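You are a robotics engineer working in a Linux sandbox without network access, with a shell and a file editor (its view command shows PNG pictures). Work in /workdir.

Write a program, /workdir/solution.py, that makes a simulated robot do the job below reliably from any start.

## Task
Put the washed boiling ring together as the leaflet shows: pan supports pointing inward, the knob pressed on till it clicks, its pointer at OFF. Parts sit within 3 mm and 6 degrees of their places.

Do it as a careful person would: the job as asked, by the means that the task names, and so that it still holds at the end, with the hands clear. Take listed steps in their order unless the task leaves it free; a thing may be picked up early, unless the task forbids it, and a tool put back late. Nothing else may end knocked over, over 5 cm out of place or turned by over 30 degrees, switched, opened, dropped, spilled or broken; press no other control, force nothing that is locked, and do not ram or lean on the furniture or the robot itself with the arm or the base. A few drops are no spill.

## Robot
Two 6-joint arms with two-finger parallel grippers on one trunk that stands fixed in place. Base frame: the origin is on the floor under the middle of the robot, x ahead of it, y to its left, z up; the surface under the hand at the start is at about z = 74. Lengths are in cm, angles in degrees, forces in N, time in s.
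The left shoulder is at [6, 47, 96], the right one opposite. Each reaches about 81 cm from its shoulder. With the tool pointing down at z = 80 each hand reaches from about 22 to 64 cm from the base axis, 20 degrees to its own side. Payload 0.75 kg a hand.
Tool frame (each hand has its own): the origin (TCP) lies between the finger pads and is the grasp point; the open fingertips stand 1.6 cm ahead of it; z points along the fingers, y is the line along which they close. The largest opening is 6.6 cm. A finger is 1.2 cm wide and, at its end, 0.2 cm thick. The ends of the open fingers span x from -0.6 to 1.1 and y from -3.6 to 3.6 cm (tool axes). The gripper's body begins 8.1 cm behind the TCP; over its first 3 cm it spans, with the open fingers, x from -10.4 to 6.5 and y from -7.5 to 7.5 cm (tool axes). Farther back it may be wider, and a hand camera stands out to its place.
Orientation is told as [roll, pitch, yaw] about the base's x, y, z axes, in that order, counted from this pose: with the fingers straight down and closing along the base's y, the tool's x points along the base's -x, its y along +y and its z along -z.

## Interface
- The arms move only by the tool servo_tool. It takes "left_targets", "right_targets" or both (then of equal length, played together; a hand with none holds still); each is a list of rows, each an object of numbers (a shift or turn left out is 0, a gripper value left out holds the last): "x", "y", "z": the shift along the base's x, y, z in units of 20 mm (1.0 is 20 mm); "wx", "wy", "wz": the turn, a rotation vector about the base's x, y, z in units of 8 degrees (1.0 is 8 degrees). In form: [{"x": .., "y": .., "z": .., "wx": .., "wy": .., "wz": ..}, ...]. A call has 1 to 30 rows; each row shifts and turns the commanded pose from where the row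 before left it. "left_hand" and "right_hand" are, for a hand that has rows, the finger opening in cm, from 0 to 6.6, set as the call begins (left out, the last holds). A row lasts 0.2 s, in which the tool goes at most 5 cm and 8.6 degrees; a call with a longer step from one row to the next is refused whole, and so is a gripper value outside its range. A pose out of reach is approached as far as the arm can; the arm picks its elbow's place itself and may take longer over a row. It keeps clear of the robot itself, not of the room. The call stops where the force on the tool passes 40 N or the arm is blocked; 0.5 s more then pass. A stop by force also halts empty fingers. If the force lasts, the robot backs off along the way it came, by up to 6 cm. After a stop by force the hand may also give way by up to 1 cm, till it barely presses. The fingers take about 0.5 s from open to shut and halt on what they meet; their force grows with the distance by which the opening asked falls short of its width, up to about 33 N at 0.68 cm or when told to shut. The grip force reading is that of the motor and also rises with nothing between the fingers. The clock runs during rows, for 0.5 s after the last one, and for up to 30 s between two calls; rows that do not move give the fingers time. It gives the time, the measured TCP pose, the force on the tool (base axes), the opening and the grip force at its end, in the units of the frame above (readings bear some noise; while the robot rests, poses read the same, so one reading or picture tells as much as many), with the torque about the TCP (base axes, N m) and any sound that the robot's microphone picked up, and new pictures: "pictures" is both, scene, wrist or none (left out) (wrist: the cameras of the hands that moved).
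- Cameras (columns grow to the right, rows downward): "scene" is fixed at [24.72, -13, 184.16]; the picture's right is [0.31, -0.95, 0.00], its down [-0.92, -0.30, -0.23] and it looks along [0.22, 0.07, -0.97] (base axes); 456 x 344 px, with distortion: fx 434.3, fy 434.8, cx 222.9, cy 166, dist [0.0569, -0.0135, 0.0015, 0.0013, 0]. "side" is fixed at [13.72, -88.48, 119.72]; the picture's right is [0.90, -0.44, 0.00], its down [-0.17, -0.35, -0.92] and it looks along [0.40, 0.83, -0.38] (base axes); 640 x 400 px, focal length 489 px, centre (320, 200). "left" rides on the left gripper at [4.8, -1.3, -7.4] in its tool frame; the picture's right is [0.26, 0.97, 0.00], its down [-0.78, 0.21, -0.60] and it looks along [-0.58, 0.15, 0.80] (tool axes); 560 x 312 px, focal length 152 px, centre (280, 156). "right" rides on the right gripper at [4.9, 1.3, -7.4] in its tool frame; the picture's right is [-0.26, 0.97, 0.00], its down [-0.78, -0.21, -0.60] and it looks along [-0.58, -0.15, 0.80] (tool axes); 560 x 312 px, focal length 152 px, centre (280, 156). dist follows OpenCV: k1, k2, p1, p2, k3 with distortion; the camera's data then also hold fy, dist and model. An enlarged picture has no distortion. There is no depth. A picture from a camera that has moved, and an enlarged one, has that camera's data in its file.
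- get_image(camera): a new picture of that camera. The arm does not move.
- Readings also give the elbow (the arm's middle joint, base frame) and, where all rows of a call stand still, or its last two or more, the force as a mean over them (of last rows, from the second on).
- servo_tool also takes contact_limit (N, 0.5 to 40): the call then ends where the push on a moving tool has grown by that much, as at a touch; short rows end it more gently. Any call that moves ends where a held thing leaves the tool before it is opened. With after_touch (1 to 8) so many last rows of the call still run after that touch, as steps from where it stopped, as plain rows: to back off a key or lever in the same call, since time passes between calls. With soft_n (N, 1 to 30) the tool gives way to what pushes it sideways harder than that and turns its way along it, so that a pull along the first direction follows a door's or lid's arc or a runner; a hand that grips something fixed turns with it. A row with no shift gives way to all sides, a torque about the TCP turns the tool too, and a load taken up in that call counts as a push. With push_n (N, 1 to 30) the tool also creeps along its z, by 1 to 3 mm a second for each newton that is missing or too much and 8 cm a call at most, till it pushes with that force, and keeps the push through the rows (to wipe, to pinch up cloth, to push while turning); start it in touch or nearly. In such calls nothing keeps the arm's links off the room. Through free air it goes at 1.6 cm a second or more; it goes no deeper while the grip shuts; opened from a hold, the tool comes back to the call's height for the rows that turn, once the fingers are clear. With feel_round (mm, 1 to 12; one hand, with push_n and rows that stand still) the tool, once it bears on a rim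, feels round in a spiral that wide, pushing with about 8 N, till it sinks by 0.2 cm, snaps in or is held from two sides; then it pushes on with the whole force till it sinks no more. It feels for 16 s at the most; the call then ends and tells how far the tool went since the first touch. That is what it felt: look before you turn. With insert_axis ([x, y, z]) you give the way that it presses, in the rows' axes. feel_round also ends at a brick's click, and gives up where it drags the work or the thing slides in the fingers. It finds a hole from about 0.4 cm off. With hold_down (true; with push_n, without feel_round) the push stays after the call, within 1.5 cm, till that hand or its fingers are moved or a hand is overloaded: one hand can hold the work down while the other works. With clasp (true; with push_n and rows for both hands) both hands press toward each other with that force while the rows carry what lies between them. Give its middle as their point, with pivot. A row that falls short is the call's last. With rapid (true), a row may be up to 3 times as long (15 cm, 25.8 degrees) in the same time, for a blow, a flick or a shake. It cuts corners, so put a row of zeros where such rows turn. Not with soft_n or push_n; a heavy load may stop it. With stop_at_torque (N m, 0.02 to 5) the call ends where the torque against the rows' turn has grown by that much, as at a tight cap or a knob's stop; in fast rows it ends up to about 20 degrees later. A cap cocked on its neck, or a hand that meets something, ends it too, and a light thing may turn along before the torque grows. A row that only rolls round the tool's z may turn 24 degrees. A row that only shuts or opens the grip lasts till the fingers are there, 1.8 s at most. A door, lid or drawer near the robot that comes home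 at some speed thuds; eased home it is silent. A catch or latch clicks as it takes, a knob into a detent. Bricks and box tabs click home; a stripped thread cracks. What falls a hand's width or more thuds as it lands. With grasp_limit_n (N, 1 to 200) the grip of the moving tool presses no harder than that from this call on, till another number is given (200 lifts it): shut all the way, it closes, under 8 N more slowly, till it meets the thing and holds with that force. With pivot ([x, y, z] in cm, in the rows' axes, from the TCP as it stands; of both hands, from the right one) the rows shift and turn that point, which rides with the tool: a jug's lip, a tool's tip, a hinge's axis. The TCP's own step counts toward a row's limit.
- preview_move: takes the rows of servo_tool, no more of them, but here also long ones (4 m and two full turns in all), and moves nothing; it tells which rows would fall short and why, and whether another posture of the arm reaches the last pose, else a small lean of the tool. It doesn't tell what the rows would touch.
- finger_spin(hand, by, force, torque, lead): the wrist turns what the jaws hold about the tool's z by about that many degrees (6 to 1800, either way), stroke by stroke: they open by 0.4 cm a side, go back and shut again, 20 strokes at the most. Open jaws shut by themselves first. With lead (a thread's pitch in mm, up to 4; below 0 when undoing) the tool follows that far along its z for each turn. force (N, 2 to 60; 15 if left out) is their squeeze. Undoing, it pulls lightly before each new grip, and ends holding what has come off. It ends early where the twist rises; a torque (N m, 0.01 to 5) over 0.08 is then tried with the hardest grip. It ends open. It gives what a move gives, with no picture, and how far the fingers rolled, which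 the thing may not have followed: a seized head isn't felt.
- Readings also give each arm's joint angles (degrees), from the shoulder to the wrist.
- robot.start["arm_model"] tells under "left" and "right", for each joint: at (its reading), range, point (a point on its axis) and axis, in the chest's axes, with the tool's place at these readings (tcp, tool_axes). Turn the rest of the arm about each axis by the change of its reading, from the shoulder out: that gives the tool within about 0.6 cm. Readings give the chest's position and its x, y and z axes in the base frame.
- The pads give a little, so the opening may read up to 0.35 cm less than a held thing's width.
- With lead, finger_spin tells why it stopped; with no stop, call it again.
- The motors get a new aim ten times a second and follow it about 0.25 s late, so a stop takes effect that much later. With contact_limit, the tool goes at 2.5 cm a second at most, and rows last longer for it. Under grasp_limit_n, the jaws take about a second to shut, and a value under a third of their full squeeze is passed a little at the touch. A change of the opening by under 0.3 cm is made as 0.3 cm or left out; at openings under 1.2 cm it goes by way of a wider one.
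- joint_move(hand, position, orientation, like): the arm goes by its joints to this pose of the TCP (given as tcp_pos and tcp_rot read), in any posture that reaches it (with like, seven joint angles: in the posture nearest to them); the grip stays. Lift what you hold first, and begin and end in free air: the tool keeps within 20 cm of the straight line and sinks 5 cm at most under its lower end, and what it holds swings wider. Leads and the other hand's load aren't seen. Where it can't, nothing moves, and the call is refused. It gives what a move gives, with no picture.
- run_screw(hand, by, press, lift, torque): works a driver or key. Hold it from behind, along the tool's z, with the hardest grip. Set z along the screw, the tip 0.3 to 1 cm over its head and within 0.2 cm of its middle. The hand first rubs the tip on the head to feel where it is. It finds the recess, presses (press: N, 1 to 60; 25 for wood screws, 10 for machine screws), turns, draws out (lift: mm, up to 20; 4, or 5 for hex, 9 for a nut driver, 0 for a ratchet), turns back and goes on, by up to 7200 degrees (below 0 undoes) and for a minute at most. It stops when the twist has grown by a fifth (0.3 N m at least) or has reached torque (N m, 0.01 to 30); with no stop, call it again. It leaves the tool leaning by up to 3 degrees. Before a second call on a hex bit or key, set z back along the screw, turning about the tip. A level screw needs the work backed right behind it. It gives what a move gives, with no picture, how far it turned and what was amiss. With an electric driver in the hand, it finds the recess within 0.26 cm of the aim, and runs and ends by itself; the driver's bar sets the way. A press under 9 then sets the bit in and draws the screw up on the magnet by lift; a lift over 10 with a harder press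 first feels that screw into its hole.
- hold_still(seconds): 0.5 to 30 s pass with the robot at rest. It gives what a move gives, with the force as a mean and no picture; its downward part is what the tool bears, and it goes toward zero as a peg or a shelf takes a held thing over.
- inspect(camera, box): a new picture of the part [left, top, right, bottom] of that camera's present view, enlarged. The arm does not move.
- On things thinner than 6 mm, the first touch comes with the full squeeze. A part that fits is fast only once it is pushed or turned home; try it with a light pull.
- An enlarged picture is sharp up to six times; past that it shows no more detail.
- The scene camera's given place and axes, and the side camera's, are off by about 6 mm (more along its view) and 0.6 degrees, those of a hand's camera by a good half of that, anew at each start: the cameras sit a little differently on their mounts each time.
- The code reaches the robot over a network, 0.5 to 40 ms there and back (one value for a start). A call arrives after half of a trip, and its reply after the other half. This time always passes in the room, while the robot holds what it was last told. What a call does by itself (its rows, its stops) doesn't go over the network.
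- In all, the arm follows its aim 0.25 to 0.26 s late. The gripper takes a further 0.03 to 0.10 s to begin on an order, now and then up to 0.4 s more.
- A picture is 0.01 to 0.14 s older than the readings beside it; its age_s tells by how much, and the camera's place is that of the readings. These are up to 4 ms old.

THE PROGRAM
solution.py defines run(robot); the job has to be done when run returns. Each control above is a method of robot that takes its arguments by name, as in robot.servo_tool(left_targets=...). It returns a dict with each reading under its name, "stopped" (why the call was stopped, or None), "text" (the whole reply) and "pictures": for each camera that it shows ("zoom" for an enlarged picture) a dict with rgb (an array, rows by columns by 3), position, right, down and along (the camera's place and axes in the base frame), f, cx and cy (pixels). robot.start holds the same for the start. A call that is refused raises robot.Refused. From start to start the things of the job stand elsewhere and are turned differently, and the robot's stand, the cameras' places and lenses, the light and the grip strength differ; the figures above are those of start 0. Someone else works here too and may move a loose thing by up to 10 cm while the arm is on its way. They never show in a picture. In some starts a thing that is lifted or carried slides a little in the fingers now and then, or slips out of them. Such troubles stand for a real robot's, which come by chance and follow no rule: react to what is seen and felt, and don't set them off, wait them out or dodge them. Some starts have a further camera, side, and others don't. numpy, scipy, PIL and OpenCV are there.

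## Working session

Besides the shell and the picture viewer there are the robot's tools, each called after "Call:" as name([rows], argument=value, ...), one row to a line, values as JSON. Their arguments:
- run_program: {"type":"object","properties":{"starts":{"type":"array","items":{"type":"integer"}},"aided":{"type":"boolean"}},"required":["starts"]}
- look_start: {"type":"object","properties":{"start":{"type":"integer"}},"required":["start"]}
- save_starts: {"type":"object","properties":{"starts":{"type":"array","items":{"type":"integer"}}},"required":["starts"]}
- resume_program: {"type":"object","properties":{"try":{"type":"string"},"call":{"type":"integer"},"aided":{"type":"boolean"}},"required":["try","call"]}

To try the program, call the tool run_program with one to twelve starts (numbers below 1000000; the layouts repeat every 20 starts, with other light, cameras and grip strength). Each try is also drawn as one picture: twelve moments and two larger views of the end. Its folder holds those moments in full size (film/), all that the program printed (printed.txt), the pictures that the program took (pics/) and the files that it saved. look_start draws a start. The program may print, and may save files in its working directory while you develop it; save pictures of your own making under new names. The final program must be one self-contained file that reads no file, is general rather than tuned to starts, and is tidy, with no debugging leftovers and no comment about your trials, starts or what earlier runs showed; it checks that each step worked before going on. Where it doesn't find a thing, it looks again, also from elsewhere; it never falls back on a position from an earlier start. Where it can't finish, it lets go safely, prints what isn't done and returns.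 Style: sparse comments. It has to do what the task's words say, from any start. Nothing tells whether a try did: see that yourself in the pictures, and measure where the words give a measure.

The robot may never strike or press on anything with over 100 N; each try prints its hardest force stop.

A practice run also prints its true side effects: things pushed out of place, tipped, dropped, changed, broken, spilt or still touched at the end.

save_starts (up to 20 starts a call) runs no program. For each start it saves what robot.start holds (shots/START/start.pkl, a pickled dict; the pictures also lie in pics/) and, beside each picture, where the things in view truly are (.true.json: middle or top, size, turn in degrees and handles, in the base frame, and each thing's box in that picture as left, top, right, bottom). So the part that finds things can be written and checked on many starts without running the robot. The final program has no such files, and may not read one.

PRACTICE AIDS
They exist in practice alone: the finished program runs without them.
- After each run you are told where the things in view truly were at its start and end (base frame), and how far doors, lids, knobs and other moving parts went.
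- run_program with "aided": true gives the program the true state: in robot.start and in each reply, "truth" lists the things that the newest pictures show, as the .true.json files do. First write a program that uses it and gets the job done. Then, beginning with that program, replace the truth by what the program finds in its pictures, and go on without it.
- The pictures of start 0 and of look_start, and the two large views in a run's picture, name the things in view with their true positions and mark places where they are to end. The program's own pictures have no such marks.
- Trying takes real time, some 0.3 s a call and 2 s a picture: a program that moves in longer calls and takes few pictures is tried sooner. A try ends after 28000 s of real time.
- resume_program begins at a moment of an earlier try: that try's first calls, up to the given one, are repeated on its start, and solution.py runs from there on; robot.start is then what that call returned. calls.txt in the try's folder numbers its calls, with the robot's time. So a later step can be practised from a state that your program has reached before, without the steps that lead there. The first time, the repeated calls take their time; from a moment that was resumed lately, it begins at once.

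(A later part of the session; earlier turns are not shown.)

```bash
cd /workdir; sed -n 1,420p src/i_job.py
```

```text
# ---------------------------------------------------------------- the job

ORDER = STACK + [SUPPORT] * 4 + [KNOB]
GUIDES = {LARGE: HEAD, SMALL: HEAD, CAP: SMALL}
TOP = 74.
OFFSET_SPREAD = np.array([1.2, .5, .5, 3, 2, 3]) * DEG
BODY_SPREAD = np.array([1.5, 1.5, .3, DEG])
DRIFT = np.r_[[.05 * DEG] * 6, .02, .02, .005, .05 * DEG]


class Job:
    """Keeps track of the parts, and of how far the arms' readings and the body's place may be off."""

    def __init__(self, robot):
        self.robot = robot
        self.arms = {hand: Arm(robot, hand) for hand in SIDE}
        self.cov = np.diag(np.r_[OFFSET_SPREAD, OFFSET_SPREAD, BODY_SPREAD] ** 2)
        self.body = self.body_in_scene = self.area = None
        self.parts, self.refuted, self.calibrated = [], [], set()

    def table(self):
        return self.body.pose[2, 3] + TABLE if self.body else TOP

    def seated(self):
        return [p for p in self.parts if p.seat is not None]

    def undone(self):
        kinds = list(ORDER)
        for part in self.seated():
            if part is not self.body:
                kinds.remove(part.kind)
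        return kinds

    def shift_body(self, place):
        self.body.pose = place
        for part in self.seated():
            part.pose = place @ part.seat

    # ---- seeing

    def screens(self, arm, without):
        """All else that may stand in the hand camera's way."""
        eye = inv(arm.camera())
        things = [(p.kind.shapes, inv(arm.mount) @ arm.held if p is arm.load else eye @ p.pose)
                  for p in self.parts if p not in without]
        return [arm.fingers()] + [(shapes, T) for shapes, T in things if norm(T[:3, 3]) < 45]

    def observe(self, arm, pictures, group, place, doubts):
        """Fits things whose place has these doubts; what is seen also corrects the offsets and the body's place."""
        index, on_body = np.r_[np.arange(6) + 6 * (arm.hand == 'right'), 12:16], group[0] is self.body

        def predict(d):
            camera = forward(arm.hand, arm.angles() + d[:6])[0] @ TIPS @ arm.mount
            return inv(camera) @ (place @ pose(d[6:9], yaw=d[9] / DEG) if on_body else pose(d[8] * UP) @ place)

        guess, H = predict(np.zeros(10)), np.zeros((6, 16))
        H[:, index] = np.transpose([change(guess, predict(d)) / 1e-4 for d in np.eye(10) * 1e-4])
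        self.cov[index, index] += DRIFT ** 2
        cov = H @ self.cov @ H.T + carried(spread(.1, .25), inv(arm.tips()) @ place)
        fit = best_fit(pictures, [(p.kind.shapes, p.seat if on_body else ALONE) for p in group], guess,
                       [cov + doubt for doubt in doubts], self.screens(arm, group))
        if fit.match < .5 or fit.count < 20:
            raise Trouble(f'the {group[0].kind.name} is not where it was')
        gain = self.cov @ H.T @ fit.prior
        d = gain @ change(guess, fit.pose)
        self.cov -= gain @ (np.linalg.inv(fit.prior) - fit.cov) @ gain.T
        for i, each in enumerate(self.arms.values()):
            each.offsets = each.offsets + d[6 * i:6 * i + 6]
        for part in self.parts[1:]:
            part.pose = pose(d[14] * UP) @ part.pose
        self.shift_body(self.body.pose @ pose(d[12:15], yaw=d[15] / DEG))
        return arm.camera() @ fit.pose

    def see_body(self, arm, pictures):
        return self.observe(arm, pictures, self.seated(), self.body.pose, [0])

    def see_part(self, arm, part, doubt):
        pictures = arm.look(corners(part))
        doubts = [part.kind.doubt(part.pose, cov) for cov in (doubt, spread([1.5, 1.5, .3], 3, 15))]
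        part.pose = self.observe(arm, pictures, [part], part.pose, doubts)

    def apart(self, arm, pictures, body, front):
        """The pictures without the edges of the body and what sits on it, unless the front thing hides them."""
        behind = [(p.kind.shapes, inv(arm.camera()) @ body @ p.seat) for p in self.seated()]
        return [p.without(behind, [arm.fingers(), front]) for p in pictures]

    def see_load(self, arm, pictures, body=None, fresh=False):
        """Finds the load in the hand; unless it is freshly taken, only a clearly better fit counts as a slide."""
        kind, guess = arm.load.kind, inv(arm.mount) @ arm.held
        if body is not None:
            pictures = self.apart(arm, pictures, body, (kind.shapes, guess))
        covs = [carried(spread([shift, shift / 3, shift], [tilt / 3, tilt], tilt / 3), pose([0, 0, .5]) @ arm.held)
                for shift, tilt in ((.15, 2) if fresh else (.04, .4), (.4, 6))]
        fit = best_fit(pictures, [(kind.shapes, ALONE)], guess, covs, [arm.fingers()], 2 * fresh)
        if fit.match < .45 or fit.count < 15:
            raise Trouble(f'the {kind.name} is not in the hand as it was')
        held = arm.mount @ fit.pose
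        arm.held = held @ pose(yaw=-yaw_of(inv(arm.held) @ held) if kind.is_round else 0)

    def sight(self, arm, seat):
        """Looks at body and load; gives the seat's place."""
        pictures = arm.look(np.vstack([corners(arm.load, T) for T in (arm.tips() @ arm.held, self.body.pose @ seat)]))
        body = self.see_body(arm, pictures)
        self.see_load(arm, pictures, body)
        return body @ seat

    def check(self, arm, part, seat):
        """Looks whether a part that was let go at this seat sits in it."""
        kind, part.pose = part.kind, self.body.pose @ seat
        pictures = arm.look(corners(part))
        body = self.see_body(arm, pictures)
        guess = inv(arm.camera()) @ body @ seat
        covs = [kind.doubt(seat, cov) for cov in (spread(.12, 1, 2), spread([.6, .6, .6], 6, 8))]
        fit = best_fit(self.apart(arm, pictures, body, (kind.shapes, guess)), [(kind.shapes, ALONE)], guess, covs,
                       self.screens(arm, [part]))
        if fit.match < .45:
            raise Trouble(f'the {kind.name} is not where it was put')
        miss = change(guess, fit.pose)
        part.pose = self.body.pose @ seat @ nudge(miss)
        foot = apply(nudge(miss), kind.points[kind.points[:, 2] == 0])
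        if norm(miss[:2]) < .5 and abs(foot[:, 2]).max() < .5 and norm(miss[3:]) < 7 * DEG:
            part.seat = seat @ pose([*miss[:2] * kind.is_round, 0])

    def calibrate(self, arm):
        """Looks at the body from three sides, and finds the fingertips in these pictures."""
        toward = self.body.pose[:3, 3] - shoulder(arm.hand)
        bearing, views, found = np.arctan2(toward[1], toward[0]) / DEG, [], []
        fingers = inv(arm.mount)
        for swing, lean, roll, back in ((0, 10, 0, 12), (25, 30, 40, 8), (-25, 25, -40, 6)):
            T = (pose(self.body.pose[:3, 3] + 13 * UP, yaw=bearing + swing)
                 @ pose([-back, 0, 0], turn([0, -lean * DEG, 0]) @ turn(UP * roll * DEG) @ TOOL_DOWN))
            self.travel(arm, in_reach(arm.hand, T), OPEN)
            pictures = arm.look(apply(arm.tips(), box((-1, 1), (-4, 4), (-3, 0))))
            views.append((arm.reply, pictures))
            found.append(change(fingers, Fit(pictures, [(finger_shapes(OPEN), ALONE)], fingers,
                                             carried(spread([.25, .25, .45], .3), fingers)).pose))
        arm.mount = inv(fingers @ nudge(np.median(found, 0)))
        try:
            for arm.reply, pictures in views:
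                self.see_body(arm, pictures)
        finally:
            arm.reply = views[-1][0]
        self.calibrated.add(arm)
        self.park(arm)

    def views(self):
        """Views from above: by the fixed camera, then by the hands' cameras."""
        for arm in self.arms.values():
            self.park(arm)
        yield Survey(overhead(self.robot, 'scene', TOP)), True
        for hand, arm in self.arms.items():
            for x, y in ((34, 26), (46, 34), (36, 0)):
                self.travel(arm, in_reach(hand, pose([x, y * SIDE[hand], self.table() + 24], TOOL_DOWN)), OPEN)
                arm.reply = self.robot.hold_still(seconds=.5)
                yield Survey(overhead(self.robot, hand, self.table(), arm.camera())), False
            self.park(arm)

    def find_body(self, survey, fixed):
        """Takes the body's place from a view, and brings the fixed camera's view in line with the hands' cameras."""
        place = survey.body(TOP, self.seated()[1:])
        if place is not None and self.body is None:
            self.body = Part(BODY, pose([*place[:2, 3], TOP - TABLE], yaw=yaw_of(place)))
            self.body.seat, self.parts = ALONE, [self.body]
        if place is not None and fixed:
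            shift = ALONE if self.body_in_scene is None else inv(self.body_in_scene) @ place
            if self.body_in_scene is None or norm(shift[:2, 3]) > .8 or abs(yaw_of(shift)) > 2:
                self.shift_body(self.body.pose @ pose([*shift[:2, 3], 0], yaw=yaw_of(shift)))
                self.cov[12:, 12:] += np.diag(np.array([.5, .5, 0, DEG]) ** 2)
                self.body_in_scene = place
        for arm in self.arms.values():
            if self.body and arm not in self.calibrated:
                self.calibrate(arm)
        if fixed and self.body_in_scene is not None:
            survey.correct(self.body.pose @ inv(self.body_in_scene))

    def survey(self):
        """Finds the body and the loose parts anew."""
        found, former = [], [p for p in self.parts if p.seat is None]
        for survey, fixed in self.views():
            if fixed or self.body is None:
                self.find_body(survey, fixed)
            if self.body:
                wanted = self.undone()
                for part in found:
                    wanted.remove(part.kind)
                found += survey.parts(wanted, self.body.pose, self.seated() + found, former, self.refuted)
                if len(found) == len(self.undone()):
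                    break
        else:
            self.refuted.clear()
        if self.body is None:
            raise Trouble('the body of the boiling ring is not to be seen')
        for part in found:
            part.failed = [hold for p in former if alike(p, part) for hold in p.failed]
        self.parts = self.seated() + found
        if self.area is None:
            self.area = ConvexHull(np.vstack([corners(p)[:, :2] for p in self.parts])).equations

    # ---- moving

    def travel(self, arm, goal, gap=None):
        """Goes up, then across to a place above the goal, high enough to clear everything."""
        others, table = [p for p in self.parts if p is not arm.load], self.table()

        def balls(tips):
            hand = arm_balls(arm.hand, tips, OPEN)
            return np.concatenate([hand, moved(arm.load.kind.balls, tips @ arm.held)], -2) if arm.load else hand

        def lowest(tips):
            return (balls(tips) @ [0, 0, 1, -1]).min() - table

        for level in np.arange(11, 32, 1.5):
            ends = [in_reach(arm.hand, pose(max(0, level - lowest(T)) * UP) @ T) for T in (arm.tips(), goal)]
            a, b = (arm.solve(T) for T in ends)
            path = np.linspace(a, b, int(abs(b - a).max() / DEG / 3) + 2)
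            tips = np.array([forward(arm.hand, q)[0] @ TIPS for q in path])
            if clearance(balls(tips), others).min() > 2.5 and lowest(tips) > 10:
                break
        if norm(change(arm.tips(), ends[0])) > .3:
            arm.line(ends[0])
        arm.follow(path[1:], 2. if arm.load else 4., gap)

    def park(self, arm):
        goal = pose([20, 50 * SIDE[arm.hand], 106], TOOL_DOWN)
        if norm(change(arm.tips(), goal)) > 6:
            self.travel(arm, goal)

    def take(self, arm, part, move):
        """Picks the part up; false if it lies too far from where the move was planned for."""
        grip, planned = move.grip, Part(part.kind, part.pose)
        askew = not part.kind.is_round and not np.allclose(move.turn, ALONE)
        arm.wide = OPEN if askew else grip.gap

        def goal():
            return part.pose @ move.turn @ grip.tips

        self.travel(arm, goal() @ BACK, arm.wide)
        try:
            self.see_part(arm, part, spread([.7, .7, .15], .5, 5))
            if alike(planned, part, 1.5, 8):
                arm.line(goal() @ BACK)
                self.see_part(arm, part, spread([.25, .25, .2], .8, 2))
        except Trouble:
            self.refuted.append(planned)
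            raise
        if not alike(planned, part, 1.8, 10):
            return False
        arm.line(goal() @ pose([0, 0, -1.8]), 1.)
        arm.settle(goal() @ pose([0, 0, -1.8]), within=(.15, .3), tries=3)
        arm.line(pose(.15 * UP) @ goal(), .7)
        arm.settle(goal(), within=(.12, .12), tries=4)
        if norm((arm.tips() - goal())[:3, 3]) > .6:
            raise Trouble(f'the fingers did not get to the {part.kind.name}')
        arm.grip(0)
        if not grip.width - .4 < arm.gap() < grip.width + .3 or arm.empty():
            arm.grip(arm.wide)
            raise Trouble(f'the fingers did not shut on the {part.kind.name}')
        arm.load, arm.source = part, part.pose @ move.turn
        arm.held = inv(arm.tips()) @ arm.source
        arm.held[1, 3] -= apply(arm.held, grip.tips[:3, 3])[1]
        arm.line(pose(3 * UP) @ arm.tips(), .7)
        self.see_load(arm, arm.look(corners(part, arm.tips() @ arm.held)), fresh=True)
        return True

    def put_on(self, arm, seat):
        """Lowers the load into its seat, feeling for the way in where it catches."""
        kind = arm.load.kind
        guide = [p.seat for p in self.seated() if p.kind is GUIDES.get(kind)]
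        aim = pose([*guide[0][:2, 3], 0]) @ seat if guide else seat

        def tips(height):
            return goal @ pose((height - kind.seat) * UP) @ inv(arm.held)

        def offset():
            return (inv(goal) @ arm.tips() @ arm.held)[:3, 3] + kind.seat * UP

        goal = self.body.pose @ aim
        self.travel(arm, tips(kind.entry + 2))
        goal = self.sight(arm, aim)
        for attempt in range(4):
            arm.line(tips(kind.entry + 1.2), 1.5)
            goal = self.sight(arm, aim)
            arm.settle(tips(kind.entry), arm.held[:3, 3], .5, (.1, .25), 4)
            goal = self.sight(arm, aim)
            arm.settle(tips(kind.entry), arm.held[:3, 3], .45, (.05, .28))
            arm.heard, end = '', max(kind.let_go(arm.held), kind.seat)
            level = end if kind.ledge else max(end - .1, kind.entry - .8)
            arm.dip(arm.held[:3, 3], goal[2, 3] - kind.seat + level, .6 if kind.ledge else .9)
            if end + .1 < offset()[2] < kind.entry - .3 and not kind.ledge:
                arm.line(tips(end - .2), .4, touching=True)
            if kind is KNOB and offset()[2] < end + .5:
                arm.push_home()
            goal = self.sight(arm, aim)
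            # Feeling round shifts what lies loose under the guide, so there it is the last resort.
            if offset()[2] > end + .3 and not kind.ledge and (attempt > 1 or not guide):
                arm.feel()
                self.cov[12:, 12:] += np.diag(np.array([.15, .15, 0, .5 * DEG]) ** 2)
                if kind is KNOB and offset()[2] < end + .5:
                    arm.push_home()
                goal = self.sight(arm, aim)
            centred = end < kind.entry - .4 or norm(offset()[:2]) < .12 + .03 * attempt
            if arm.clicked() if kind is KNOB else centred and offset()[2] < end + .3:
                return
        raise Trouble(f'the {kind.name} does not go into its seat')

    def lay_down(self, arm, place):
        above = pose(2 * UP) @ place @ inv(arm.held)
        self.travel(arm, above)
        try:
            arm.line(above)
            with suppress(Trouble):
                self.see_load(arm, arm.look(corners(arm.load, arm.tips() @ arm.held)))
            arm.settle(place @ inv(arm.held), arm.held[:3, 3], .7, (.3, .3), 3)
            arm.dip(arm.held[:3, 3], place[2, 3] - .2)
        finally:
            arm.load.pose = place
            arm.release()

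    def free_seats(self, kind):
        if kind is SUPPORT:
            return [S for S in SOCKETS if all(norm((p.seat - S)[:3, 3]) > 2 for p in self.seated())]
        return [pose(STEM + kind.seat * UP, yaw=90) if kind is KNOB else pose(kind.seat * UP)]

    def move_one(self, kind):
        """Brings a part of this kind to its seat, or to a stop on the way."""
        seats = [self.body.pose @ S for S in self.free_seats(kind)]
        planners = [Planner(p, seats, self.parts, self.body.pose, self.area)
                    for p in self.parts if p.kind is kind and p.seat is None]
        if not planners:
            raise Trouble(f'the {kind.name} is not to be seen')
        move = best_move(planners)
        part, arm, body = move.planner.part, self.arms[move.hand], self.body.pose
        for other in self.arms.values():
            if other is not arm:
                self.park(other)
        try:
            if not self.take(arm, part, move):
                return
            slide = change(move.grip.tips, inv(arm.held))
            if norm(slide[:3]) > .8 or norm(slide[3:]) > 5 * DEG:
                move = best_move([move.planner], (move.hand, Grip(inv(arm.held), move.grip.width, arm.wide)))
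            if not move.final:
                return self.lay_down(arm, pose((self.body.pose - body)[2, 3] * UP) @ move.end)
            seat = inv(body) @ move.end
            self.put_on(arm, seat)
            arm.release()
            self.check(arm, part, seat)
        finally:
            if part.seat is None and move.final:
                part.failed.append((move.hand, move.grip))

    def recover(self):
        """Puts back what a hand still holds, and draws the hands back."""
        for arm in self.arms.values():
            if arm.load and not arm.empty():
                self.lay_down(arm, arm.source)
            arm.load = None
            if arm.tips()[2, 3] < self.table() + 20:
                arm.line(arm.tips() @ BACK, .8)

    def assemble(self):
        setbacks, sure = 0, False
        while self.undone() and setbacks < 10:
            before = len(self.undone())
            try:
                if not sure:
                    self.recover()
                    self.survey()
                sure = True
                self.move_one(self.undone()[0])
            except (Trouble, self.robot.Refused) as trouble:
                print(f'Looking again: {trouble}.')
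                sure = False
            setbacks = 0 if len(self.undone()) < before else setbacks + 1
        with suppress(Trouble, self.robot.Refused):
            self.recover()
            for arm in self.arms.values():
                self.park(arm)


def run(robot):
    job = Job(robot)
    job.assemble()
    if job.undone():
        print('Not put on:', ', '.join(kind.name for kind in job.undone()))
    else:
        print('The boiling ring is put together.')
```

```bash
cd /workdir; cat src/b_shapes.py src/c_models.py
```

```text
# ---------------------------------------------------------------- shapes

def along_lines(lines, step):
    """Points and tangents along straight lines; step(point) is the spacing wanted there."""
    a, b = np.reshape(lines, (-1, 2, 3)).transpose(1, 0, 2)
    count = np.maximum(1, np.round(norm(b - a) / step((a + b) / 2))).astype(int)
    line = np.repeat(np.arange(len(a)), count)
    t = (np.arange(len(line)) - (np.cumsum(count) - count)[line] + .5) / count[line]
    return a[line] + t[:, None] * (b - a)[line], ((b - a) / norm(b - a)[:, None])[line]


class Lathe:
    """A solid of revolution from its closed (radius, height) outline; soft lists corners that show no edge."""

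    def __init__(self, outline, at=(0, 0, 0), soft=()):
        self.outline, self.at, self.soft = np.array(outline, float), np.array(at, float), soft

    def edges(self, eye, step):
        e = eye - self.at
        found, lines = [], []
        for i, ((r, z), (r2, z2)) in enumerate(zip(self.outline, np.roll(self.outline, -1, 0))):
            if r > 0 and i not in self.soft:
                n = max(8, int(2 * np.pi * r / step(self.at + z * UP)))
                a = (np.arange(n) + .37 * i) * 2 * np.pi / n
                found.append((np.c_[r * np.cos(a), r * np.sin(a), z + 0 * a] + self.at,
                              np.c_[-np.sin(a), np.cos(a), 0 * a]))
            if z2 - z > .25 and r > 0:
                c = (r + (r2 - r) / (z2 - z) * (e[2] - z)) / max(norm(e[:2]), 1e-6)
                for a in np.arctan2(e[1], e[0]) + np.array([1, -1]) * np.arccos(c) if abs(c) < .95 else ():
                    out = np.array([np.cos(a), np.sin(a), 0])
                    lines.append([self.at + r * out + z * UP, self.at + r2 * out + z2 * UP])
        return found + ([along_lines(lines, step)] if lines else [])

    def hides(self, points, rays):
        p = points - self.at
        hit = np.zeros(len(p), bool)
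        for (r, z), (r2, z2) in zip(self.outline, np.roll(self.outline, -1, 0)):
            if abs(z2 - z) < 1e-3:
                t = (z - p[:, 2]) / (rays[:, 2] + 1e-12)
                radius = norm(p[:, :2] + t[:, None] * rays[:, :2])
                hit |= (t > .006) & (t < 1) & (radius > min(r, r2)) & (radius < max(r, r2))
            elif r or r2:
                k = (r2 - r) / (z2 - z)
                m, n = r + k * (p[:, 2] - z), k * rays[:, 2]
                a = (rays[:, :2] ** 2).sum(1) - n * n + 1e-12
                b = (p[:, :2] * rays[:, :2]).sum(1) - m * n
                disc = b * b - a * ((p[:, :2] ** 2).sum(1) - m * m)
                for sign in (1, -1):
                    t = (-b + sign * np.sqrt(np.abs(disc))) / a
                    h = p[:, 2] + t * rays[:, 2]
                    hit |= (disc > 0) & (t > .006) & (t < 1) & (h > min(z, z2)) & (h < max(z, z2))
        return hit


class Block:
    """The convex hull of some points; lines, if given, are the only edges that it shows."""

    def __init__(self, points, lines=None):
        points = np.array(points, float)
        hull = ConvexHull(points)
        self.planes = np.unique(hull.equations.round(5), axis=0)
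        if lines is None:
            lines = [points[np.delete(hull.simplices[i], k)] for i in range(len(hull.simplices)) for k in range(3)
                     if hull.neighbors[i, k] > i
                     and hull.equations[i, :3] @ hull.equations[hull.neighbors[i, k], :3] < .97]
        self.lines = lines

    def edges(self, eye, step):
        return [along_lines(self.lines, step)] if len(self.lines) else []

    def hides(self, points, rays):
        room = -(points @ self.planes[:, :3].T + self.planes[:, 3]) - .01
        speed = rays @ self.planes[:, :3].T + 1e-12
        t = room / speed
        return np.where(speed < 0, t, 0).max(1).clip(0) < np.where(speed > 0, t, 1).min(1).clip(None, 1)


class Paint:
    """Closed outlines on a level face."""

    def __init__(self, outlines, z):
        self.lines = [[(*a, z), (*b, z)] for o in outlines for a, b in zip(o, np.roll(o, -1, 0))]

    def edges(self, eye, step):
        return [along_lines(self.lines, step)]

    def hides(self, points, rays):
        return np.zeros(len(points), bool)


def box(xs, ys, zs):
    return [(x, y, z) for x in xs for y in ys for z in zs]


def circle(x, y, r, n=12):
    return [(x + r * np.cos(a), y + r * np.sin(a)) for a in np.arange(n) * 2 * np.pi / n]


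def edge_points(things, eye, step):
    """Edge samples of [(shapes, pose), ...], in the frame that these poses share."""
    found = [(apply(T, p), t @ T[:3, :3].T) for shapes, T in things for shape in shapes
             for p, t in shape.edges(apply(inv(T), eye), lambda q: step(apply(T, q)))]
    return np.vstack([p for p, _ in found]), np.vstack([t for _, t in found])


def hidden(things, points, eye):
    hit = np.zeros(len(points), bool)
    for shapes, T in things:
        local, local_eye = apply(inv(T), points), apply(inv(T), eye)
        for shape in shapes:
            hit[~hit] = shape.hides(local[~hit], local_eye - local[~hit])
    return hit



# ---------------------------------------------------------------- the things
# The body's frame has its origin on the deck under the burner, x away from the knob, z up.
# A part's frame has its origin under its middle; x is where a nose or a pointer points.

TABLE = -7.
OPEN = 6.6
STEM = np.array([-15.8, 0, 0])
SOCKETS = [pose(yaw=a) @ pose([11.77, 0, 0], yaw=180) for a in (45, -45, 135, -135)]
TIPS = pose([.36, 0, 1.5])


def finger_shapes(gap):
    """The fingers in the frame of their tips."""
    shapes = []
    for side in (1, -1):
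        def at(x, y, z):
            return x, side * (y + gap / 2), z
        a, b, c, d, e = at(.5, 0, 0), at(.5, .17, 0), at(-.5, 0, 0), at(1.43, 2.23, -4.6), at(-2.13, .46, -4.6)
        shapes.append(Block([a, b, c, d, e, at(1.43, .46, -4.6), at(-.5, .17, 0), at(-2.13, 2.23, -4.6)],
                            [(a, b), (a, c), (b, d), (c, e)]))
        root = (1.4, -4.2), (2.3, -5.2), (2.4, -6.2), (1.7, -8), (-3.5, -8), (-3.3, -6), (-2, -4.2)
        shapes.append(Block([at(x, y, z) for x, z in root for y in (.45, 2.65)], []))
    return shapes


def hand_balls(gap):
    """Balls (x, y, z, radius) that cover the hand, in the frame of its tips."""
    finger = [(.4, .08, -.1, .1), (-.4, .08, -.1, .1), (.35, .4, -1.1, .35), (-.55, .4, -1.1, .35),
              (.45, .75, -2.5, .6), (-.85, .75, -2.5, .6), (.5, 1.3, -4.3, 1), (-1.1, 1.3, -4.3, 1),
              (1, 1.5, -6.1, 1.5), (-2, 1.5, -6.7, 1.6)]
    rail = [(x, y, -10.8, 1.8) for x in (.9, -1.9) for y in (-6.2, -3.1, 0, 3.1, 6.2)]
    cameras = [(4.8, 1.1, -9.6, 1.5), (4.8, -1.1, -9.6, 1.5), (-10.3, 0, -12.4, 3), (-7, 0, -14, 2.6)]
    return np.array([(x, s * (y + gap / 2), z, r) for x, y, z, r in finger for s in (1, -1)]
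                    + rail + cameras + [(0, 0, -15.5, 4.3), (0, 0, -21.5, 4.8)])


def body_shapes():
    rim = [(-18.88, -12.96, -.18), (12.96, -12.96, -.18), (12.96, 12.96, -.18), (-18.88, 12.96, -.18)]
    strokes = [[(STEM[0] + a, y + b) for a, b in ((-.37, -.055), (-.37, .055), (.37, .055), (.37, -.055))]
               for y in (3.93, 3.245, -2.58, -3.095, -3.395, -4.605, -5.12)]
    shapes = [Block(box((-18.88, 12.96), (-12.96, 12.96), (-6, -.18)), list(zip(rim, rim[1:] + rim[:1]))),
              Lathe([(3.2, 0), (3.2, 1.63), (2.92, 1.98), (2.22, 1.98), (2.14, 1.8), (2.14, 0)], soft=(0, 5)),
              Lathe([(0, 0), (.29, 0), (.29, 1.25), (.2, 1.47), (0, 1.47)], STEM),
              Paint(strokes + [circle(STEM[0], 2.3, .235), circle(STEM[0], 4.53, .38),
                               circle(STEM[0], 4.53, .28), circle(0, 0, .355)], 0)]
    for socket in SOCKETS:
        for yaw, d, w in ((0, 2.58, 1.08), (180, 2.58, 1.08), (90, 1.08, 2.58), (270, 1.08, 2.58)):
            lines = apply(socket @ pose(yaw=yaw), [[(d + t, -w - t, z), (d + t, w + t, z)] for t, z in
                                                   ((0, -.04), (0, .53), (.2, .85), (.41, .85), (.41, -.04))])
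            shapes.append(Block(lines.reshape(-1, 3), lines))
    return shapes


def support_shapes():
    outline = [(-2.2, 1.1), (-2.2, 7.9), (-1.8, 8.3), (6, 8.3), (6, 7.5), (2.2, 5.9), (2.2, 1.1)]
    lines = [[(x, y, z), (x2, y, z2)] for (x, z), (x2, z2) in zip(outline, outline[1:] + outline[:1])
             for y in (-.4, .4)] + [[(x, -.4, z), (x, .4, z)] for x, z in outline]
    upright, nose = outline[:3] + [(2.2, 8.3), outline[6]], [(2.1, 8.3), *outline[3:6], (2.1, 5.9)]
    return [Block(box((-2.5, 2.5), (-1, 1), (0, 1.1))),
            Block([(x, y, z) for x, z in upright for y in (-.4, .4)], lines),
            Block([(x, y, z) for x, z in nose for y in (-.4, .4)], [])]


def lump(z0, z1, radius=0., half=(0, 0), at=np.eye(4)):
    """Room that a thing takes up: an upright prism with a rounded rectangle as its plan."""
    return at @ pose([0, 0, (z0 + z1) / 2]), np.array([*half, (z1 - z0) / 2]), radius


class Grip:
    """Where the fingertips are on a part, how wide it is there, and how far they open for it."""

    def __init__(self, tips, width, gap, cost=0.):
        self.tips, self.width, self.gap, self.cost = tips, width, gap, cost


def grips(at, depth, width, spare, yaws=(0, 180), leans=range(-56, 36, 7), cost=0., roll=0):
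    """Fingers closing across a point of a part, leaning about their closing line."""
    return [Grip(pose(at, Rotation.from_euler('XZY', [roll, yaw, lean], degrees=True).as_matrix() @ TOOL_DOWN)
                 @ pose([0, 0, depth]), width, min(width + spare, OPEN), cost) for yaw in yaws for lean in leans]


def wall_grips(inner, outer, low, spare):
    """Across the wall of a ring, the fingers' lowest corner at the height low."""
    return [grip for lean in range(-49, 36, 7) for grip in
            grips((0, (inner + outer) / 2, low + .3 * np.cos(lean * DEG) + .5 * abs(np.sin(lean * DEG))), .3,
                  outer - inner, spare, leans=[lean], cost=(lean / 40) ** 2)]


def support_grips():
    """By the faces; by the edges, below the nose; and for a support on its side, across the nose."""
    faces = grips((.5, 0, 6.8), 1, .8, 2.2) + grips((-1, 0, 7.3), .6, .8, 2.2, leans=(-56, -49, -42), cost=1.5)
    for grip in faces:
        # From over the nose the hand's camera can't see the foot.
        grip.cost += 1.2 * np.exp(-((apply(grip.tips, (4.4, 0, -8.9))[0] - 2.5) / 4.5) ** 2)
    return (faces + grips((0, 0, 2.2), .25, 4.4, 2, (90, 270), (-39, 33))
            + grips((0, 0, 2.7), .6, 4.4, 2, (90, 270), (-45, -51, -57), -.6)
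            + grips((0, 0, 4.3), .25, 4.4, 2, (90, 270), (-135, -120, -95, -72, -65, -58, 40, 47, 65, 90, 115), .3)
            + grips((3.6, 0, 7.4), .05, 1.8, 2, (11, 191), (-45, -30, 0, 30), 1.5, 90)
            + grips((3.6, 0, 7.4), .05, 1.8, 2, (-11, 169), (-45, -30, 0, 30), 1.5, -90))


class Kind:
    """core: points that show its colour; seat: height of its place; entry: height at which it meets its guide;
    ledge: whether a fingertip comes down on that guide; ups: its directions that may point up when it lies."""

    def __init__(self, name, shapes, lumps, grips, core, colour, seat, entry, ledge=False, is_round=True, ups=()):
        self.name, self.shapes, self.lumps, self.grips, self.colour = name, shapes, lumps, grips, colour
        self.seat, self.entry, self.ledge, self.is_round = seat, entry, ledge, is_round
        self.core = np.array([(x, y, core[1]) for x, y in circle(0, 0, core[0])] if is_round else core)
        points = [apply(T, (x + u, y + v, z)) for T, half, radius in lumps
                  for x, y, z in box(*np.outer(half, (-1, 0, 1))) for u, v in circle(0, 0, radius, 12)]
        self.points = np.unique(np.round(points, 3), axis=0)
        self.balls = np.pad(self.points, ((0, 0), (0, 1)))
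        self.middle = (self.points.min(0) + self.points.max(0)) / 2
        self.radius = norm(self.points - self.middle).max()
        self.rests = [self.resting(pose(rot=Rotation.align_vectors([UP], [up])[0].as_matrix())) for up in (UP, *ups)]

    def resting(self, T):
        """The pose, shifted so that the part stands on the plane z = 0 with its middle over the origin."""
        return pose(-np.r_[apply(T, self.middle)[:2], apply(T, self.points)[:, 2].min()]) @ T

    def let_go(self, held):
        """The height down to which the hand can bring the part."""
        return self.entry + .05 - apply(inv(held), box((-.5, .5), (0,), (0,)))[:, 2].min() if self.ledge else self.seat

    def doubt(self, T, cov):
        """Covariance of the pose T from one in level axes; a round part's turn about its own axis is left out."""
        keep = np.r_[np.ones(5), .001 if self.is_round else 1]
        return carried(cov, pose(rot=T[:3, :3])) * np.outer(keep, keep)


BODY = Kind('body', body_shapes(),
            [lump(TABLE, 0, half=(16, 13), at=pose([-3, 0, 0])), lump(0, 2, 3.2), lump(0, 1.5, .3, at=pose(STEM))]
            + [lump(0, .85, half=(3, 1.5), at=socket) for socket in SOCKETS], [], [STEM], None, 0, 0, is_round=False)
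DISH = Kind('drip dish',
            [Lathe([(3.3, 0), (4.5, 0), (8.2, .7), (8.2, 1.8), (7.9, 1.8), (7.9, .9), (4.5, .25), (3.3, .25)],
                   soft=(0, 1, 6))],
            [lump(0, 1.8, 8.2)], wall_grips(7.9, 8.2, 1, 1.8), (6, .5), 'dark', 0, 2)
HEAD = Kind('burner head',
            [Lathe([(0, 0), (2.05, 0), (2.05, 1.8), (5.2, 1.8), (5.2, 2.4), (3.3, 2.4), (3.3, 3.2), (3.13, 3.4),
                    (2.9, 3.4), (2.9, 2.4), (1.3, 2.4), (1.3, 4.8), (1.13, 5), (.79, 5), (0, 5)], soft=(2, 9))],
            [lump(0, 3.4, 5.2), lump(3.4, 5, 1.3)], grips((0, 0, 4), .7, 2.6, 1.8, (0,)), (4, 2), 'grey', .4, 2)
LARGE = Kind('large flame crown',
             [Lathe([(3.4, 0), (5.2, 0), (5.2, .7), (5.12, 1.6), (3.75, 1.6), (3.75, 2.05), (3.61, 2.2), (3.4, 2.2)])],
             [lump(0, 2.2, 5.2)], wall_grips(3.4, 5.2, .75, 1.5), (4.3, 1.2), 'brass', 2.8, 3.8, ledge=True)
RING = Kind('cover ring', [Lathe([(3.82, 0), (5.5, 0), (5.5, .77), (3.82, .85)])],
            [lump(0, .9, 5.5)], wall_grips(3.82, 5.5, .25, 1.6), (4.65, .5), 'dark', 4.42, 5, ledge=True)
SMALL = Kind('small flame crown',
             [Lathe([(1.37, 0), (2.1, 0), (2.1, 2.4), (2.3, 2.5), (2.3, 2.9), (2.3, 3.4), (1.37, 3.4)], soft=(2, 4))],
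             [lump(0, 3.4, 2.3)], grips((0, 0, 3), .45, 4.6, 1.6, (0,)), (1.75, 2.8), 'brass', 2.8, 5.4)
CAP = Kind('burner cap',
           [Lathe([(0, 0), (1.25, 0), (1.25, .72), (2.5, .72), (2.5, 1.48), (1.9, 1.63), (0, 1.7)], soft=(2, 5))],
           [lump(0, 1.7, 2.5)], grips((0, 0, 1), .55, 5, 1.6, (0,)), (1.5, 1.1), 'dark', 5.5, 6.2)
SUPPORT = Kind('pan support', support_shapes(),
               [lump(0, 1.1, half=(2.5, 1)), lump(1.1, 8.3, half=(2.2, .4)),
                lump(6.4, 8.3, half=(1.9, .4), at=pose([4.1, 0, 0]))], support_grips(),
               box((-1.3, 1.3), (0,), (.6, 3, 5.5, 7.5)) + [(3, 0, 7.4), (5, 0, 7.8)], 'dark', 0, .85, is_round=False,
               ups=[(0, 12, -1), (0, -12, -1)])
KNOB = Kind('knob',
            [Lathe([(0, 0), (1.9, 0), (1.9, .7), (0, .7)]), Block(box((-1.81, 1.81), (-.63, .63), (.7, 2.1))),
             Paint([[(.3, -.17), (.3, .17), (1.64, .17), (1.64, -.17)]], 2.19)],
            [lump(0, 2.2, 1.9)], grips((0, 0, 1.5), .45, 1.3, 1.8) + grips((0, 0, 1.5), .45, 3.6, 1.8, (90, 270), cost=.5),
            [(0, 1.3, .5), (0, -1.3, .5), (-1.2, 0, 1.5), (-.5, 0, 1.5)], 'red', .1, 1.5, is_round=False)
STACK = [DISH, HEAD, LARGE, RING, SMALL, CAP]
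```

```bash
cd /workdir; cat src/d_fit.py; cat dev/dbg.py; cat dev/mk.sh dev/x7.py dev/st.py; ls runs | tail -20; ls dev
```

```text
# ---------------------------------------------------------------- fitting

class Picture:
    """A picture without distortion, with what the fitting needs of it."""

    def __init__(self, data):
        self.rgb, self.f = np.ascontiguousarray(data['rgb']), data['f']
        self.centre = np.array([data['cx'], data['cy']]) - .5
        self.size = np.array(self.rgb.shape[1::-1])
        axes = np.column_stack([data['right'], data['down'], data['along']])
        self.camera = pose(data['position'], Rotation.from_matrix(axes).as_matrix())
        self.smooth = cv2.GaussianBlur(np.sqrt(self.rgb.astype(np.float32) + 12) * 20, (0, 0), .8)
        self.noise = max(.9, float(np.median(norm(np.diff(self.smooth[::3], axis=1)))))
        self._near, self.usable = None, np.ones(self.rgb.shape[:2], np.float32)

    def pixel(self, points):
        return self.f * points[..., :2] / np.maximum(points[..., 2:], 1e-3) + self.centre

    def inside(self, uv, margin=3):
        return ((uv > margin) & (uv < self.size - 1 - margin)).all(-1)

    def strength(self, gradient):
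        excess = np.maximum(gradient - 1.3 * self.noise, 0)
        return excess / (excess + 2.5 * self.noise)

    def near(self):
        """For eight directions and three widths: how near to each pixel an edge of that direction runs."""
        if self._near is None:
            image = cv2.GaussianBlur(self.smooth, (0, 0), .7)
            gx, gy = (cv2.Sobel(image, -1, a, 1 - a, scale=1 / 8) for a in (1, 0))
            xx, xy, yy = (gx * gx).sum(2), (gx * gy).sum(2), (gy * gy).sum(2)
            angle, size = np.arctan2(2 * xy, xx - yy), np.sqrt(xx + yy)
            power = self.strength(1.5 * size) * (size >= cv2.blur(size, (5, 5)))
            maps = np.zeros((3, 8) + size.shape, np.float32)
            for k in range(8):
                part = power * np.maximum(np.cos(angle - k * np.pi / 4), 0) ** 2
                for level, w in enumerate((3, 7, 13)):
                    wide = cv2.dilate(part, np.ones((w, w), np.uint8))
                    maps[level, k] = cv2.blur(wide, (w, w)) - .7 * cv2.blur(wide, (3 * w + 8,) * 2)
            self._near = maps
        return self._near

    def read(self, maps, points, *index):
        """The maps' values where these points show, zero outside the picture."""
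        uv = self.pixel(points)
        u, v = np.moveaxis((uv + .5).clip(0, self.size - 1).astype(int), -1, 0)
        return maps[(*index, v, u)] * self.inside(uv, 0)

    def nearness(self, points, normals, level):
        way = np.round(np.arctan2(normals[:, 1], normals[:, 0]) * 8 / np.pi).astype(int) % 8
        return self.read(self.near(), points, level, way)

    def without(self, things, screens):
        """A copy in which the edges of these things, posed in the camera's frame, don't count."""
        rest = copy.copy(self)
        rest.usable = self.usable.copy()
        for _, points, _ in samples([self], things, np.eye(4), screens, 2):
            for u, v in self.pixel(points).round().astype(int).tolist():
                cv2.circle(rest.usable, (u, v), 2, 0, -1)
        return rest

    def crossings(self, uv, normal, reach):
        """Places and strengths of the edges that cross each normal, and which points are of use."""
        s = np.arange(-reach - 2, reach + 3)
        total = 0
        for side in (-1.5, 0, 1.5):
            m = (uv + side * normal[:, ::-1] * [-1, 1])[:, None] + s[:, None] * normal[:, None]
            total = total + cv2.remap(self.smooth, m.astype(np.float32), None, cv2.INTER_LINEAR,
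                                      borderMode=cv2.BORDER_REPLICATE)
        g = norm(total[:, 2:] - total[:, :-2]) / 6
        a, b, c = g[:, :-2], g[:, 1:-1], g[:, 2:]
        peak = (b > a) & (b >= c)
        usable = cv2.remap(self.usable, (uv[:, None] + s[2:-2, None] * normal[:, None]).astype(np.float32), None,
                           cv2.INTER_NEAREST)
        return (s[2:-2] + peak * (c - a) / (2 * (2 * b - a - c) + 1e-6), peak * self.strength(b) * usable,
                usable[:, reach] > 0)


def samples(pictures, things, T, screens, spacing):
    """For each picture, sharpest first: the visible edge points that no sharper one shows, and their normals."""
    eye, f = inv(T)[:3, 3], pictures[0].f
    points, tangents = edge_points(things, eye, lambda q: spacing * norm(q - eye) / f)
    seen = apply(T, points)
    shown = [p.inside(p.pixel(seen)) & (seen[:, 2] > 2) for p in pictures]
    free = np.any(shown, 0)
    free[free] = ~hidden(things, points[free], eye)
    free[free] = ~hidden(screens, seen[free], np.zeros(3))
    for picture, inside in zip(pictures, shown):
        uv = picture.pixel(seen)
        t = (picture.pixel(seen + .01 * tangents @ T[:3, :3].T) - uv) * norm(seen)[:, None] * 100 / picture.f
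        take = free & inside & (norm(t) > .25) & (np.random.RandomState(0).rand(len(uv)) < norm(t) * picture.f / f)
        free &= ~inside
        if take.any():
            yield picture, points[take], t[take, ::-1] * [-1, 1] / norm(t[take])[:, None]


class Fit:
    """Fits the pose, in the camera's frame, of a rigid group of things; screens only hide parts of it."""

    def __init__(self, pictures, things, guess, cov, screens=(), tries=3):
        self.pictures = sorted(pictures, key=lambda p: -p.f)
        self.things, self.screens, self.guess, self.prior = things, list(screens), guess, np.linalg.inv(cov)
        starts = [guess] + (self.search(cov, tries) if tries else [])
        results = [self.refine(T, (3, 1.6), 7) for T in starts]
        best = max(results, key=lambda r: r[0])[1]
        _, self.pose, self.cov, hits = self.refine(best, (1.6, 1.1, .9), 4)
        self.count = len(hits)
        self.match, self.quality = (hits > .2).sum() / (len(hits) + 1), hits.sum() / (len(hits) + 1)

    def search(self, cov, keep):
        """Draws poses around the guess and narrows down on the best."""
        rng = np.random.RandomState(1)
        sets = list(samples(self.pictures, self.things, self.guess, self.screens, 8))
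        total = sum(len(p) for _, p, _ in sets)
        if total < 10:
            return []
        sets = [(pic, p[::1 + total // 250], n[::1 + total // 250]) for pic, p, n in sets]
        root = np.linalg.cholesky(cov)
        draws = rng.randn(3000, 6) * 1.2
        for level, count, width in ((2, 60, .3), (2, 40, .16), (1, 30, .08), (1, 20, .04), (0, 0, 0)):
            steps = draws @ root.T
            R, t = self.guess[:3, :3] @ turn(steps[:, 3:]), apply(self.guess, steps[:, :3])
            score = 0
            for picture, points, normal in sets:
                score = score + picture.nearness(points @ R.transpose(0, 2, 1) + t[:, None], normal, level).sum(1)
            score = score / sum(len(p) for _, p, _ in sets) - .001 * (draws ** 2).sum(1)
            draws = draws[np.argsort(-score)]
            if count:
                jitter = rng.randn(900, 6) * width * rng.choice([.5, 1, 2], (900, 1))
                draws = np.vstack([draws[:count], draws[np.arange(900) % count] + jitter])
        chosen = []
        for d in draws[:150]:
            if len(chosen) < keep and all(norm(d - c) > .5 for c in chosen):
                chosen.append(d)
        return [self.guess @ nudge(root @ d) for d in chosen]

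    def refine(self, T, widths, spacing):
        for width in widths:
            found = []
            for picture, points, normal in samples(self.pictures, self.things, T, self.screens, spacing):
                seen = apply(T, points)
                slope = np.c_[normal, -(normal * seen[:, :2]).sum(1) / seen[:, 2]] * picture.f / seen[:, 2:]
                slope = slope @ T[:3, :3]
                found.append((np.c_[slope, np.cross(points, slope)],
                              *picture.crossings(picture.pixel(seen), normal, int(3 * width + 1))))
            if not found:
                return -np.inf, T, np.linalg.inv(self.prior), np.zeros(0)
            J, places, power, usable = (np.concatenate(a) for a in zip(*found))
            off, step = change(self.guess, T), np.zeros(6)
            share = spacing / 12 / (1 + len(J) * spacing / 2500)
            for _ in range(8):
                kernel = power * np.exp(-.5 * ((places - (J @ step)[:, None]) / width) ** 2)
                mass = kernel.sum(1)
                weight = share * mass ** 2 / (mass ** 2 + .1) / (.6 * width) ** 2
                information = J.T @ (weight[:, None] * J) + self.prior
                target = (kernel * places).sum(1) / (mass + 1e-9)
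                step = np.linalg.solve(information, J.T @ (weight * target) - self.prior @ off)
            T = T @ nudge(step)
        best = kernel.max(1)[usable]
        value = share * 2 * (best - .15).sum() - .5 * (off + step) @ self.prior @ (off + step)
        return value, T, np.linalg.inv(information), best



def best_fit(pictures, things, guess, covs, screens, tries=3):
    """The fit under the first, narrow covariance, unless one under a wider one is clearly better."""
    fit, *wider = (Fit(pictures, things, guess, cov, screens, 3 if i else tries) for i, cov in enumerate(covs))
    return next((other for other in wider if other.quality > fit.quality + .05), fit)

# ---- debugging layer
import sys
def _v(a,d=2): return '['+' '.join(f'{x:.{d}f}' for x in a)+']'
def _p(*a): print(*a,flush=True)
def _n(): return f'#{len(_R.log)-1}'
def _lean(g): return round(np.arccos(np.clip(-g.tips[2,2],-1,1))/DEG*(1 if g.tips[2,0]>0 else -1))
_F=Fit.__init__; _fits=[]
def _fit(s,pictures,things,guess,cov,screens=(),tries=3):
    _F(s,pictures,things,guess,cov,screens,tries); _fits.append(s); del _fits[:-4]
    if pictures[0].size[0]<1000:
        nm=lambda sh:next((k.name for k in list(NAMES.values()) if k.shapes is sh),'fingers')
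        s.note=dict(call=len(_R.log)-1,n=len(pictures),things=[(nm(a),b) for a,b in things],screens=[(nm(a),b) for a,b in screens],guess=guess,cov=cov,pose=s.pose,match=s.match,count=s.count,quality=s.quality,gap=_R.last.get(_hand[0]+'_finger_gap'),used=False)
        _R.notes.append(s.note)
Fit.__init__=_fit
_BF=best_fit; _last=[None,'']
def best_fit(pictures,things,guess,covs,screens,tries=3):
    f=_BF(pictures,things,guess,covs,screens,tries); f.note['used']=True; _last[0]=f
    _last[1]=f"{_n()} m={f.match:.2f} n={f.count} q="+'/'.join(f'{x.quality:.2f}' for x in _fits[-len(covs):])+(' WIDE' if len(covs)>1 and f is _fits[-1] else '')+f" d{_v(change(f.guess,f.pose)*[1,1,1,1/DEG,1/DEG,1/DEG],1)}"
    return f
_hand=['left']
def _truth(part,near):
    tp=true_parts(_R.last.get('truth',[])); c=[t for t in tp if t.kind is part.kind]
    if not c or not _B: return ''
    B=[t for t in tp if t.kind is BODY]; B=B[0].pose if B else _B[0]
    mid=lambda k:apply(near,[1.75*(k is SUPPORT),0,{DISH:.9,HEAD:2.5,LARGE:1.1,RING:.43,SMALL:1.7,CAP:.85,SUPPORT:4.15,KNOB:1.1}[k]])
    t=min(c,key=lambda t:norm(apply(inv(B),t.t['centre'])-mid(part.kind))); tc=apply(inv(B),t.t['centre'])
    return f" TRUE c{_v(tc)} err{_v(mid(part.kind)-tc)} tilt {t.t['tilt']}"+('' if part.kind.is_round else f" yaw {wrap(t.t['yaw']+180-yaw_of(B)):.0f}")
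def _desc(T): return f"{_v(T[:3,3])} tilt {tilt_of(T):.1f} yaw {yaw_of(T):.1f}"
def _wrap(cls,name,after=None,before=None):
    f=getattr(cls,name)
    def g(s,*a,**k):
        if before: before(s,*a,**k)
        try: r=f(s,*a,**k)
        except Trouble as e:
            if name.startswith('see') or name=='check': _p(f'   {name} FAILED',_last[1])
            raise
        if after: after(s,r,*a,**k)
        return r
    setattr(cls,name,g)
def _sb(s,r,arm,*a,**k): _p('   body',_last[1])
def _sp(s,r,arm,part,*a,**k): T=inv(s.body.pose)@part.pose; _p('   part',_last[1],_desc(T),_truth(part,T))
def _sl(s,r,arm,pics,body=None,**k):
    T=inv(s.body.pose if body is None else body)@arm.tips()@arm.held
    _p('   load',_last[1],f'gap {arm.gap():.2f}',_desc(T),_truth(arm.load,T))
def _ck(s,r,arm,part,seat): T=inv(s.body.pose)@part.pose; _p('   CHECK',part.kind.name,'OK' if part.seat is not None else 'BAD',_last[1],_desc(T),_truth(part,T))
_wrap(Job,'see_body',_sb); _wrap(Job,'see_part',_sp); _wrap(Job,'see_load',_sl); _wrap(Job,'check',_ck)
_wrap(Arm,'look',before=lambda s,*a,**k:_hand.__setitem__(0,s.hand))
def _st(s,r,goal,point=(0,0,0),*a,**k): r or _p(f'   settle {r} {_n()}',_v(apply(s.tips(),point)-apply(goal,point)))
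_wrap(Arm,'dip',lambda s,r,point,level,*a:_p(f'   dip {_n()} short {apply(s.tips(),point)[2]-level:.2f} F',_v(s.reply[s.hand+'_force'],0)))
_wrap(Arm,'settle',_st)
def _ln(s,r,goal,*a,**k):
    if k.get('touching'): _p(f'   pressed {_n()}',_v((s.tips()-goal)[:3,3]),'F',_v(s.reply[s.hand+'_force'],0))
_wrap(Arm,'line',_ln)
def _sd(s,r,*a,**k):
    x=[l for l in s.reply['text'].split('\n') if 'hear' in l or 'first touch' in l]
    if x: _p('   SAID',_n(),x,'F',_v(s.reply[s.hand+'_force'],0))
_wrap(Arm,'send',_sd)
_wrap(Job,'take',before=lambda s,arm,part,m:_p(f"TAKE {part.kind.name} {arm.hand} lean {_lean(m.grip)} w {m.grip.width:.1f} cost {m.cost:.1f} {'' if m.final else 'RELAY '}"+('SKEW '+_v(change(ALONE,m.turn)[3:]/DEG,0) if not part.kind.is_round and not np.allclose(m.turn,ALONE) else '')+'at',_desc(part.pose),f"{_n()} t={_R.last['time']:.0f}"))
_wrap(Job,'put_on',before=lambda s,arm,seat:_p(' SEAT',_desc(seat),_n()))
_wrap(Job,'lay_down',before=lambda s,arm,place:_p(' LAY',_desc(place),_n()))
_wrap(Job,'calibrate',lambda s,r,arm:_p('CAL',arm.hand,_v(arm.offsets/DEG),_desc(s.body.pose),'true',_desc(_B[0]) if _B else ''))
def _sv(s,r):
    _p('SURVEY',_n(),f"t={_R.last['time']:.0f}",'; '.join(f"{p.kind.name[-7:]} {_v(apply(p.pose,p.kind.middle),1)}"+(f' tilt {tilt_of(p.pose):.0f}' if tilt_of(p.pose)>5 else '') for p in s.parts if p.seat is None))
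_wrap(Job,'survey',_sv)
_wrap(Survey,'parts',lambda s,r,wanted,*a:_p(f'  view {_n()} found {len(r)} of {len(wanted)}'))
def _save(s,*a,**k):
    d=dict(cov=s.cov,body_in_scene=s.body_in_scene,area=s.area,parts=[(p.kind.name,p.pose,p.seat) for p in s.parts],
      arms={h:dict(offsets=a.offsets,bias=a.bias,aim=a.aim,mount=a.mount,wide=a.wide,held=a.held,source=a.source,load=s.parts.index(a.load) if a.load in s.parts else None) for h,a in s.arms.items()})
    _R.notes.append(dict(call=-1,state=_pk.dumps(d),at=len(_R.log)-1))
for _m in ('move_one','recover','put_on'): _wrap(Job,_m,before=_save)
def restore(R,blob):
    d=_pk.loads(blob); s=Job(R); s.cov,s.body_in_scene,s.area=d['cov'],d['body_in_scene'],d['area']
    for n,T,seat in d['parts']: s.parts.append(Part(NAMES[n],T)); s.parts[-1].seat=seat
    s.body=s.parts[0]; s.calibrated=set(s.arms.values())
    for h,a in d['arms'].items():
        s.arms[h].__dict__.update(a); s.arms[h].load=None if a['load'] is None else s.parts[a['load']]
    return s
_run=run
def _main(R): _run(R)
def run(robot):
    global _R,_B
    import traceback
    _R=Recorder(robot); _B=[t.pose for t in true_parts(robot.start.get('truth',[])) if t.kind is BODY]
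    real=sys.stdout; sys.stdout=open('dbg.txt','w'); t0=_tm.process_time()
    try: _main(_R)
    except Exception: print(traceback.format_exc())
    finally: sys.stdout.close(); sys.stdout=real; _R.dump()
    print(''.join(l[:110].rstrip()+'\n' for l in open('dbg.txt') if l.startswith(('Looking','Not put','The boil','Traceback')) or ' BAD ' in l),f'cpu {_tm.process_time()-t0:.0f}')
#!/bin/bash
# usage: mk.sh [extra files]; builds solution.py from src plus the given dev files
cd /workdir; cat src/*.py > solution.py; for f in "$@"; do cat dev/$f >> solution.py; done
def _main(R):
    J=restore(R,BLOB); arm=J.arms['right']
    def show(t):
        r=R.last; print('Looking',t,'aim',_v(arm.aim[[1,2,4]]/DEG,1),'q',_v(arm.read()[[1,2,4]]/DEG,1),np.round(r['right_force']),r['right_tcp_pos'][2],(r['stopped'] or '')[:10])
    class Stop(Exception): pass
    g=arm.grip
    def grip(gap):
        g(gap)
        if gap==0: raise Stop
    arm.grip=grip
    try: J.move_one(SUPPORT)
    except Stop: pass
    def steps(t,d,n):
        for i in range(n):
            try: arm.send([arm.aim+np.array(d)*DEG]); show(t)
            except Trouble: show(t); break
    show('start')
    steps('elbow up',[0,0,-1.5,0,0,0],3)
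    steps('shoulder up',[0,-.6,0,0,0,0],7)
    steps('in',[0,-1.,2.,0,0,0],5)
# usage: st.py run call -> writes dev/state.py with the Job state saved at that call
import sys,pickle,glob
NS=pickle.load(open(glob.glob(f'/workdir/runs/{sys.argv[1]}')[0]+'/notes.pkl','rb'))
S=[N for N in NS if N['call']<0]
if len(sys.argv)<3: print([N['at'] for N in S])
else: open('/workdir/dev/state.py','w').write('BLOB='+repr([N for N in S if N['at']==int(sys.argv[2])][-1]['state'])+'\n')
019_start1
020_start0
020_start5
020_start7
021_start0
022_start7
023_start0
023_start1
023_start2
023_start3
023_start4
023_start5
025_start1
025_start12
025_start16
025_start7
026_start12
027_start12
028_start12
029_start12
T.pkl
ba.py
base0.py
body.pkl
body.py
body2.pkl
body2.py
calls.py
cap1.py
dbg.py
e1.py
e2.py
e3.py
eng.py
fing.py
fing2.py
fr.py
fr2.py
hough.py
k1.py
kin.pkl
kin1.py
kin2.pkl
kin2.py
kin3.py
kin4.py
kp.py
lag.py
lg.py
mk.sh
p_cap.pkl
p_dish.pkl
p_head.pkl
p_knob.pkl
p_large.pkl
p_ring.pkl
p_small.pkl
p_support.pkl
parts.py
parts2.py
pl.py
q.py
q2.py
rec.py
src_v1
st.py
stack.py
state.py
stiff.py
sub.py
sup.py
sv.py
t1.py
t10.py
t11.py
t12.py
t2.py
t3.py
t4.py
t5.py
t6.py
t7.py
t8.py
t9.py
truth.py
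vw.py
x1.py
x2.py
x3.py
x4.py
x5.py
x6.py
x7.py
```

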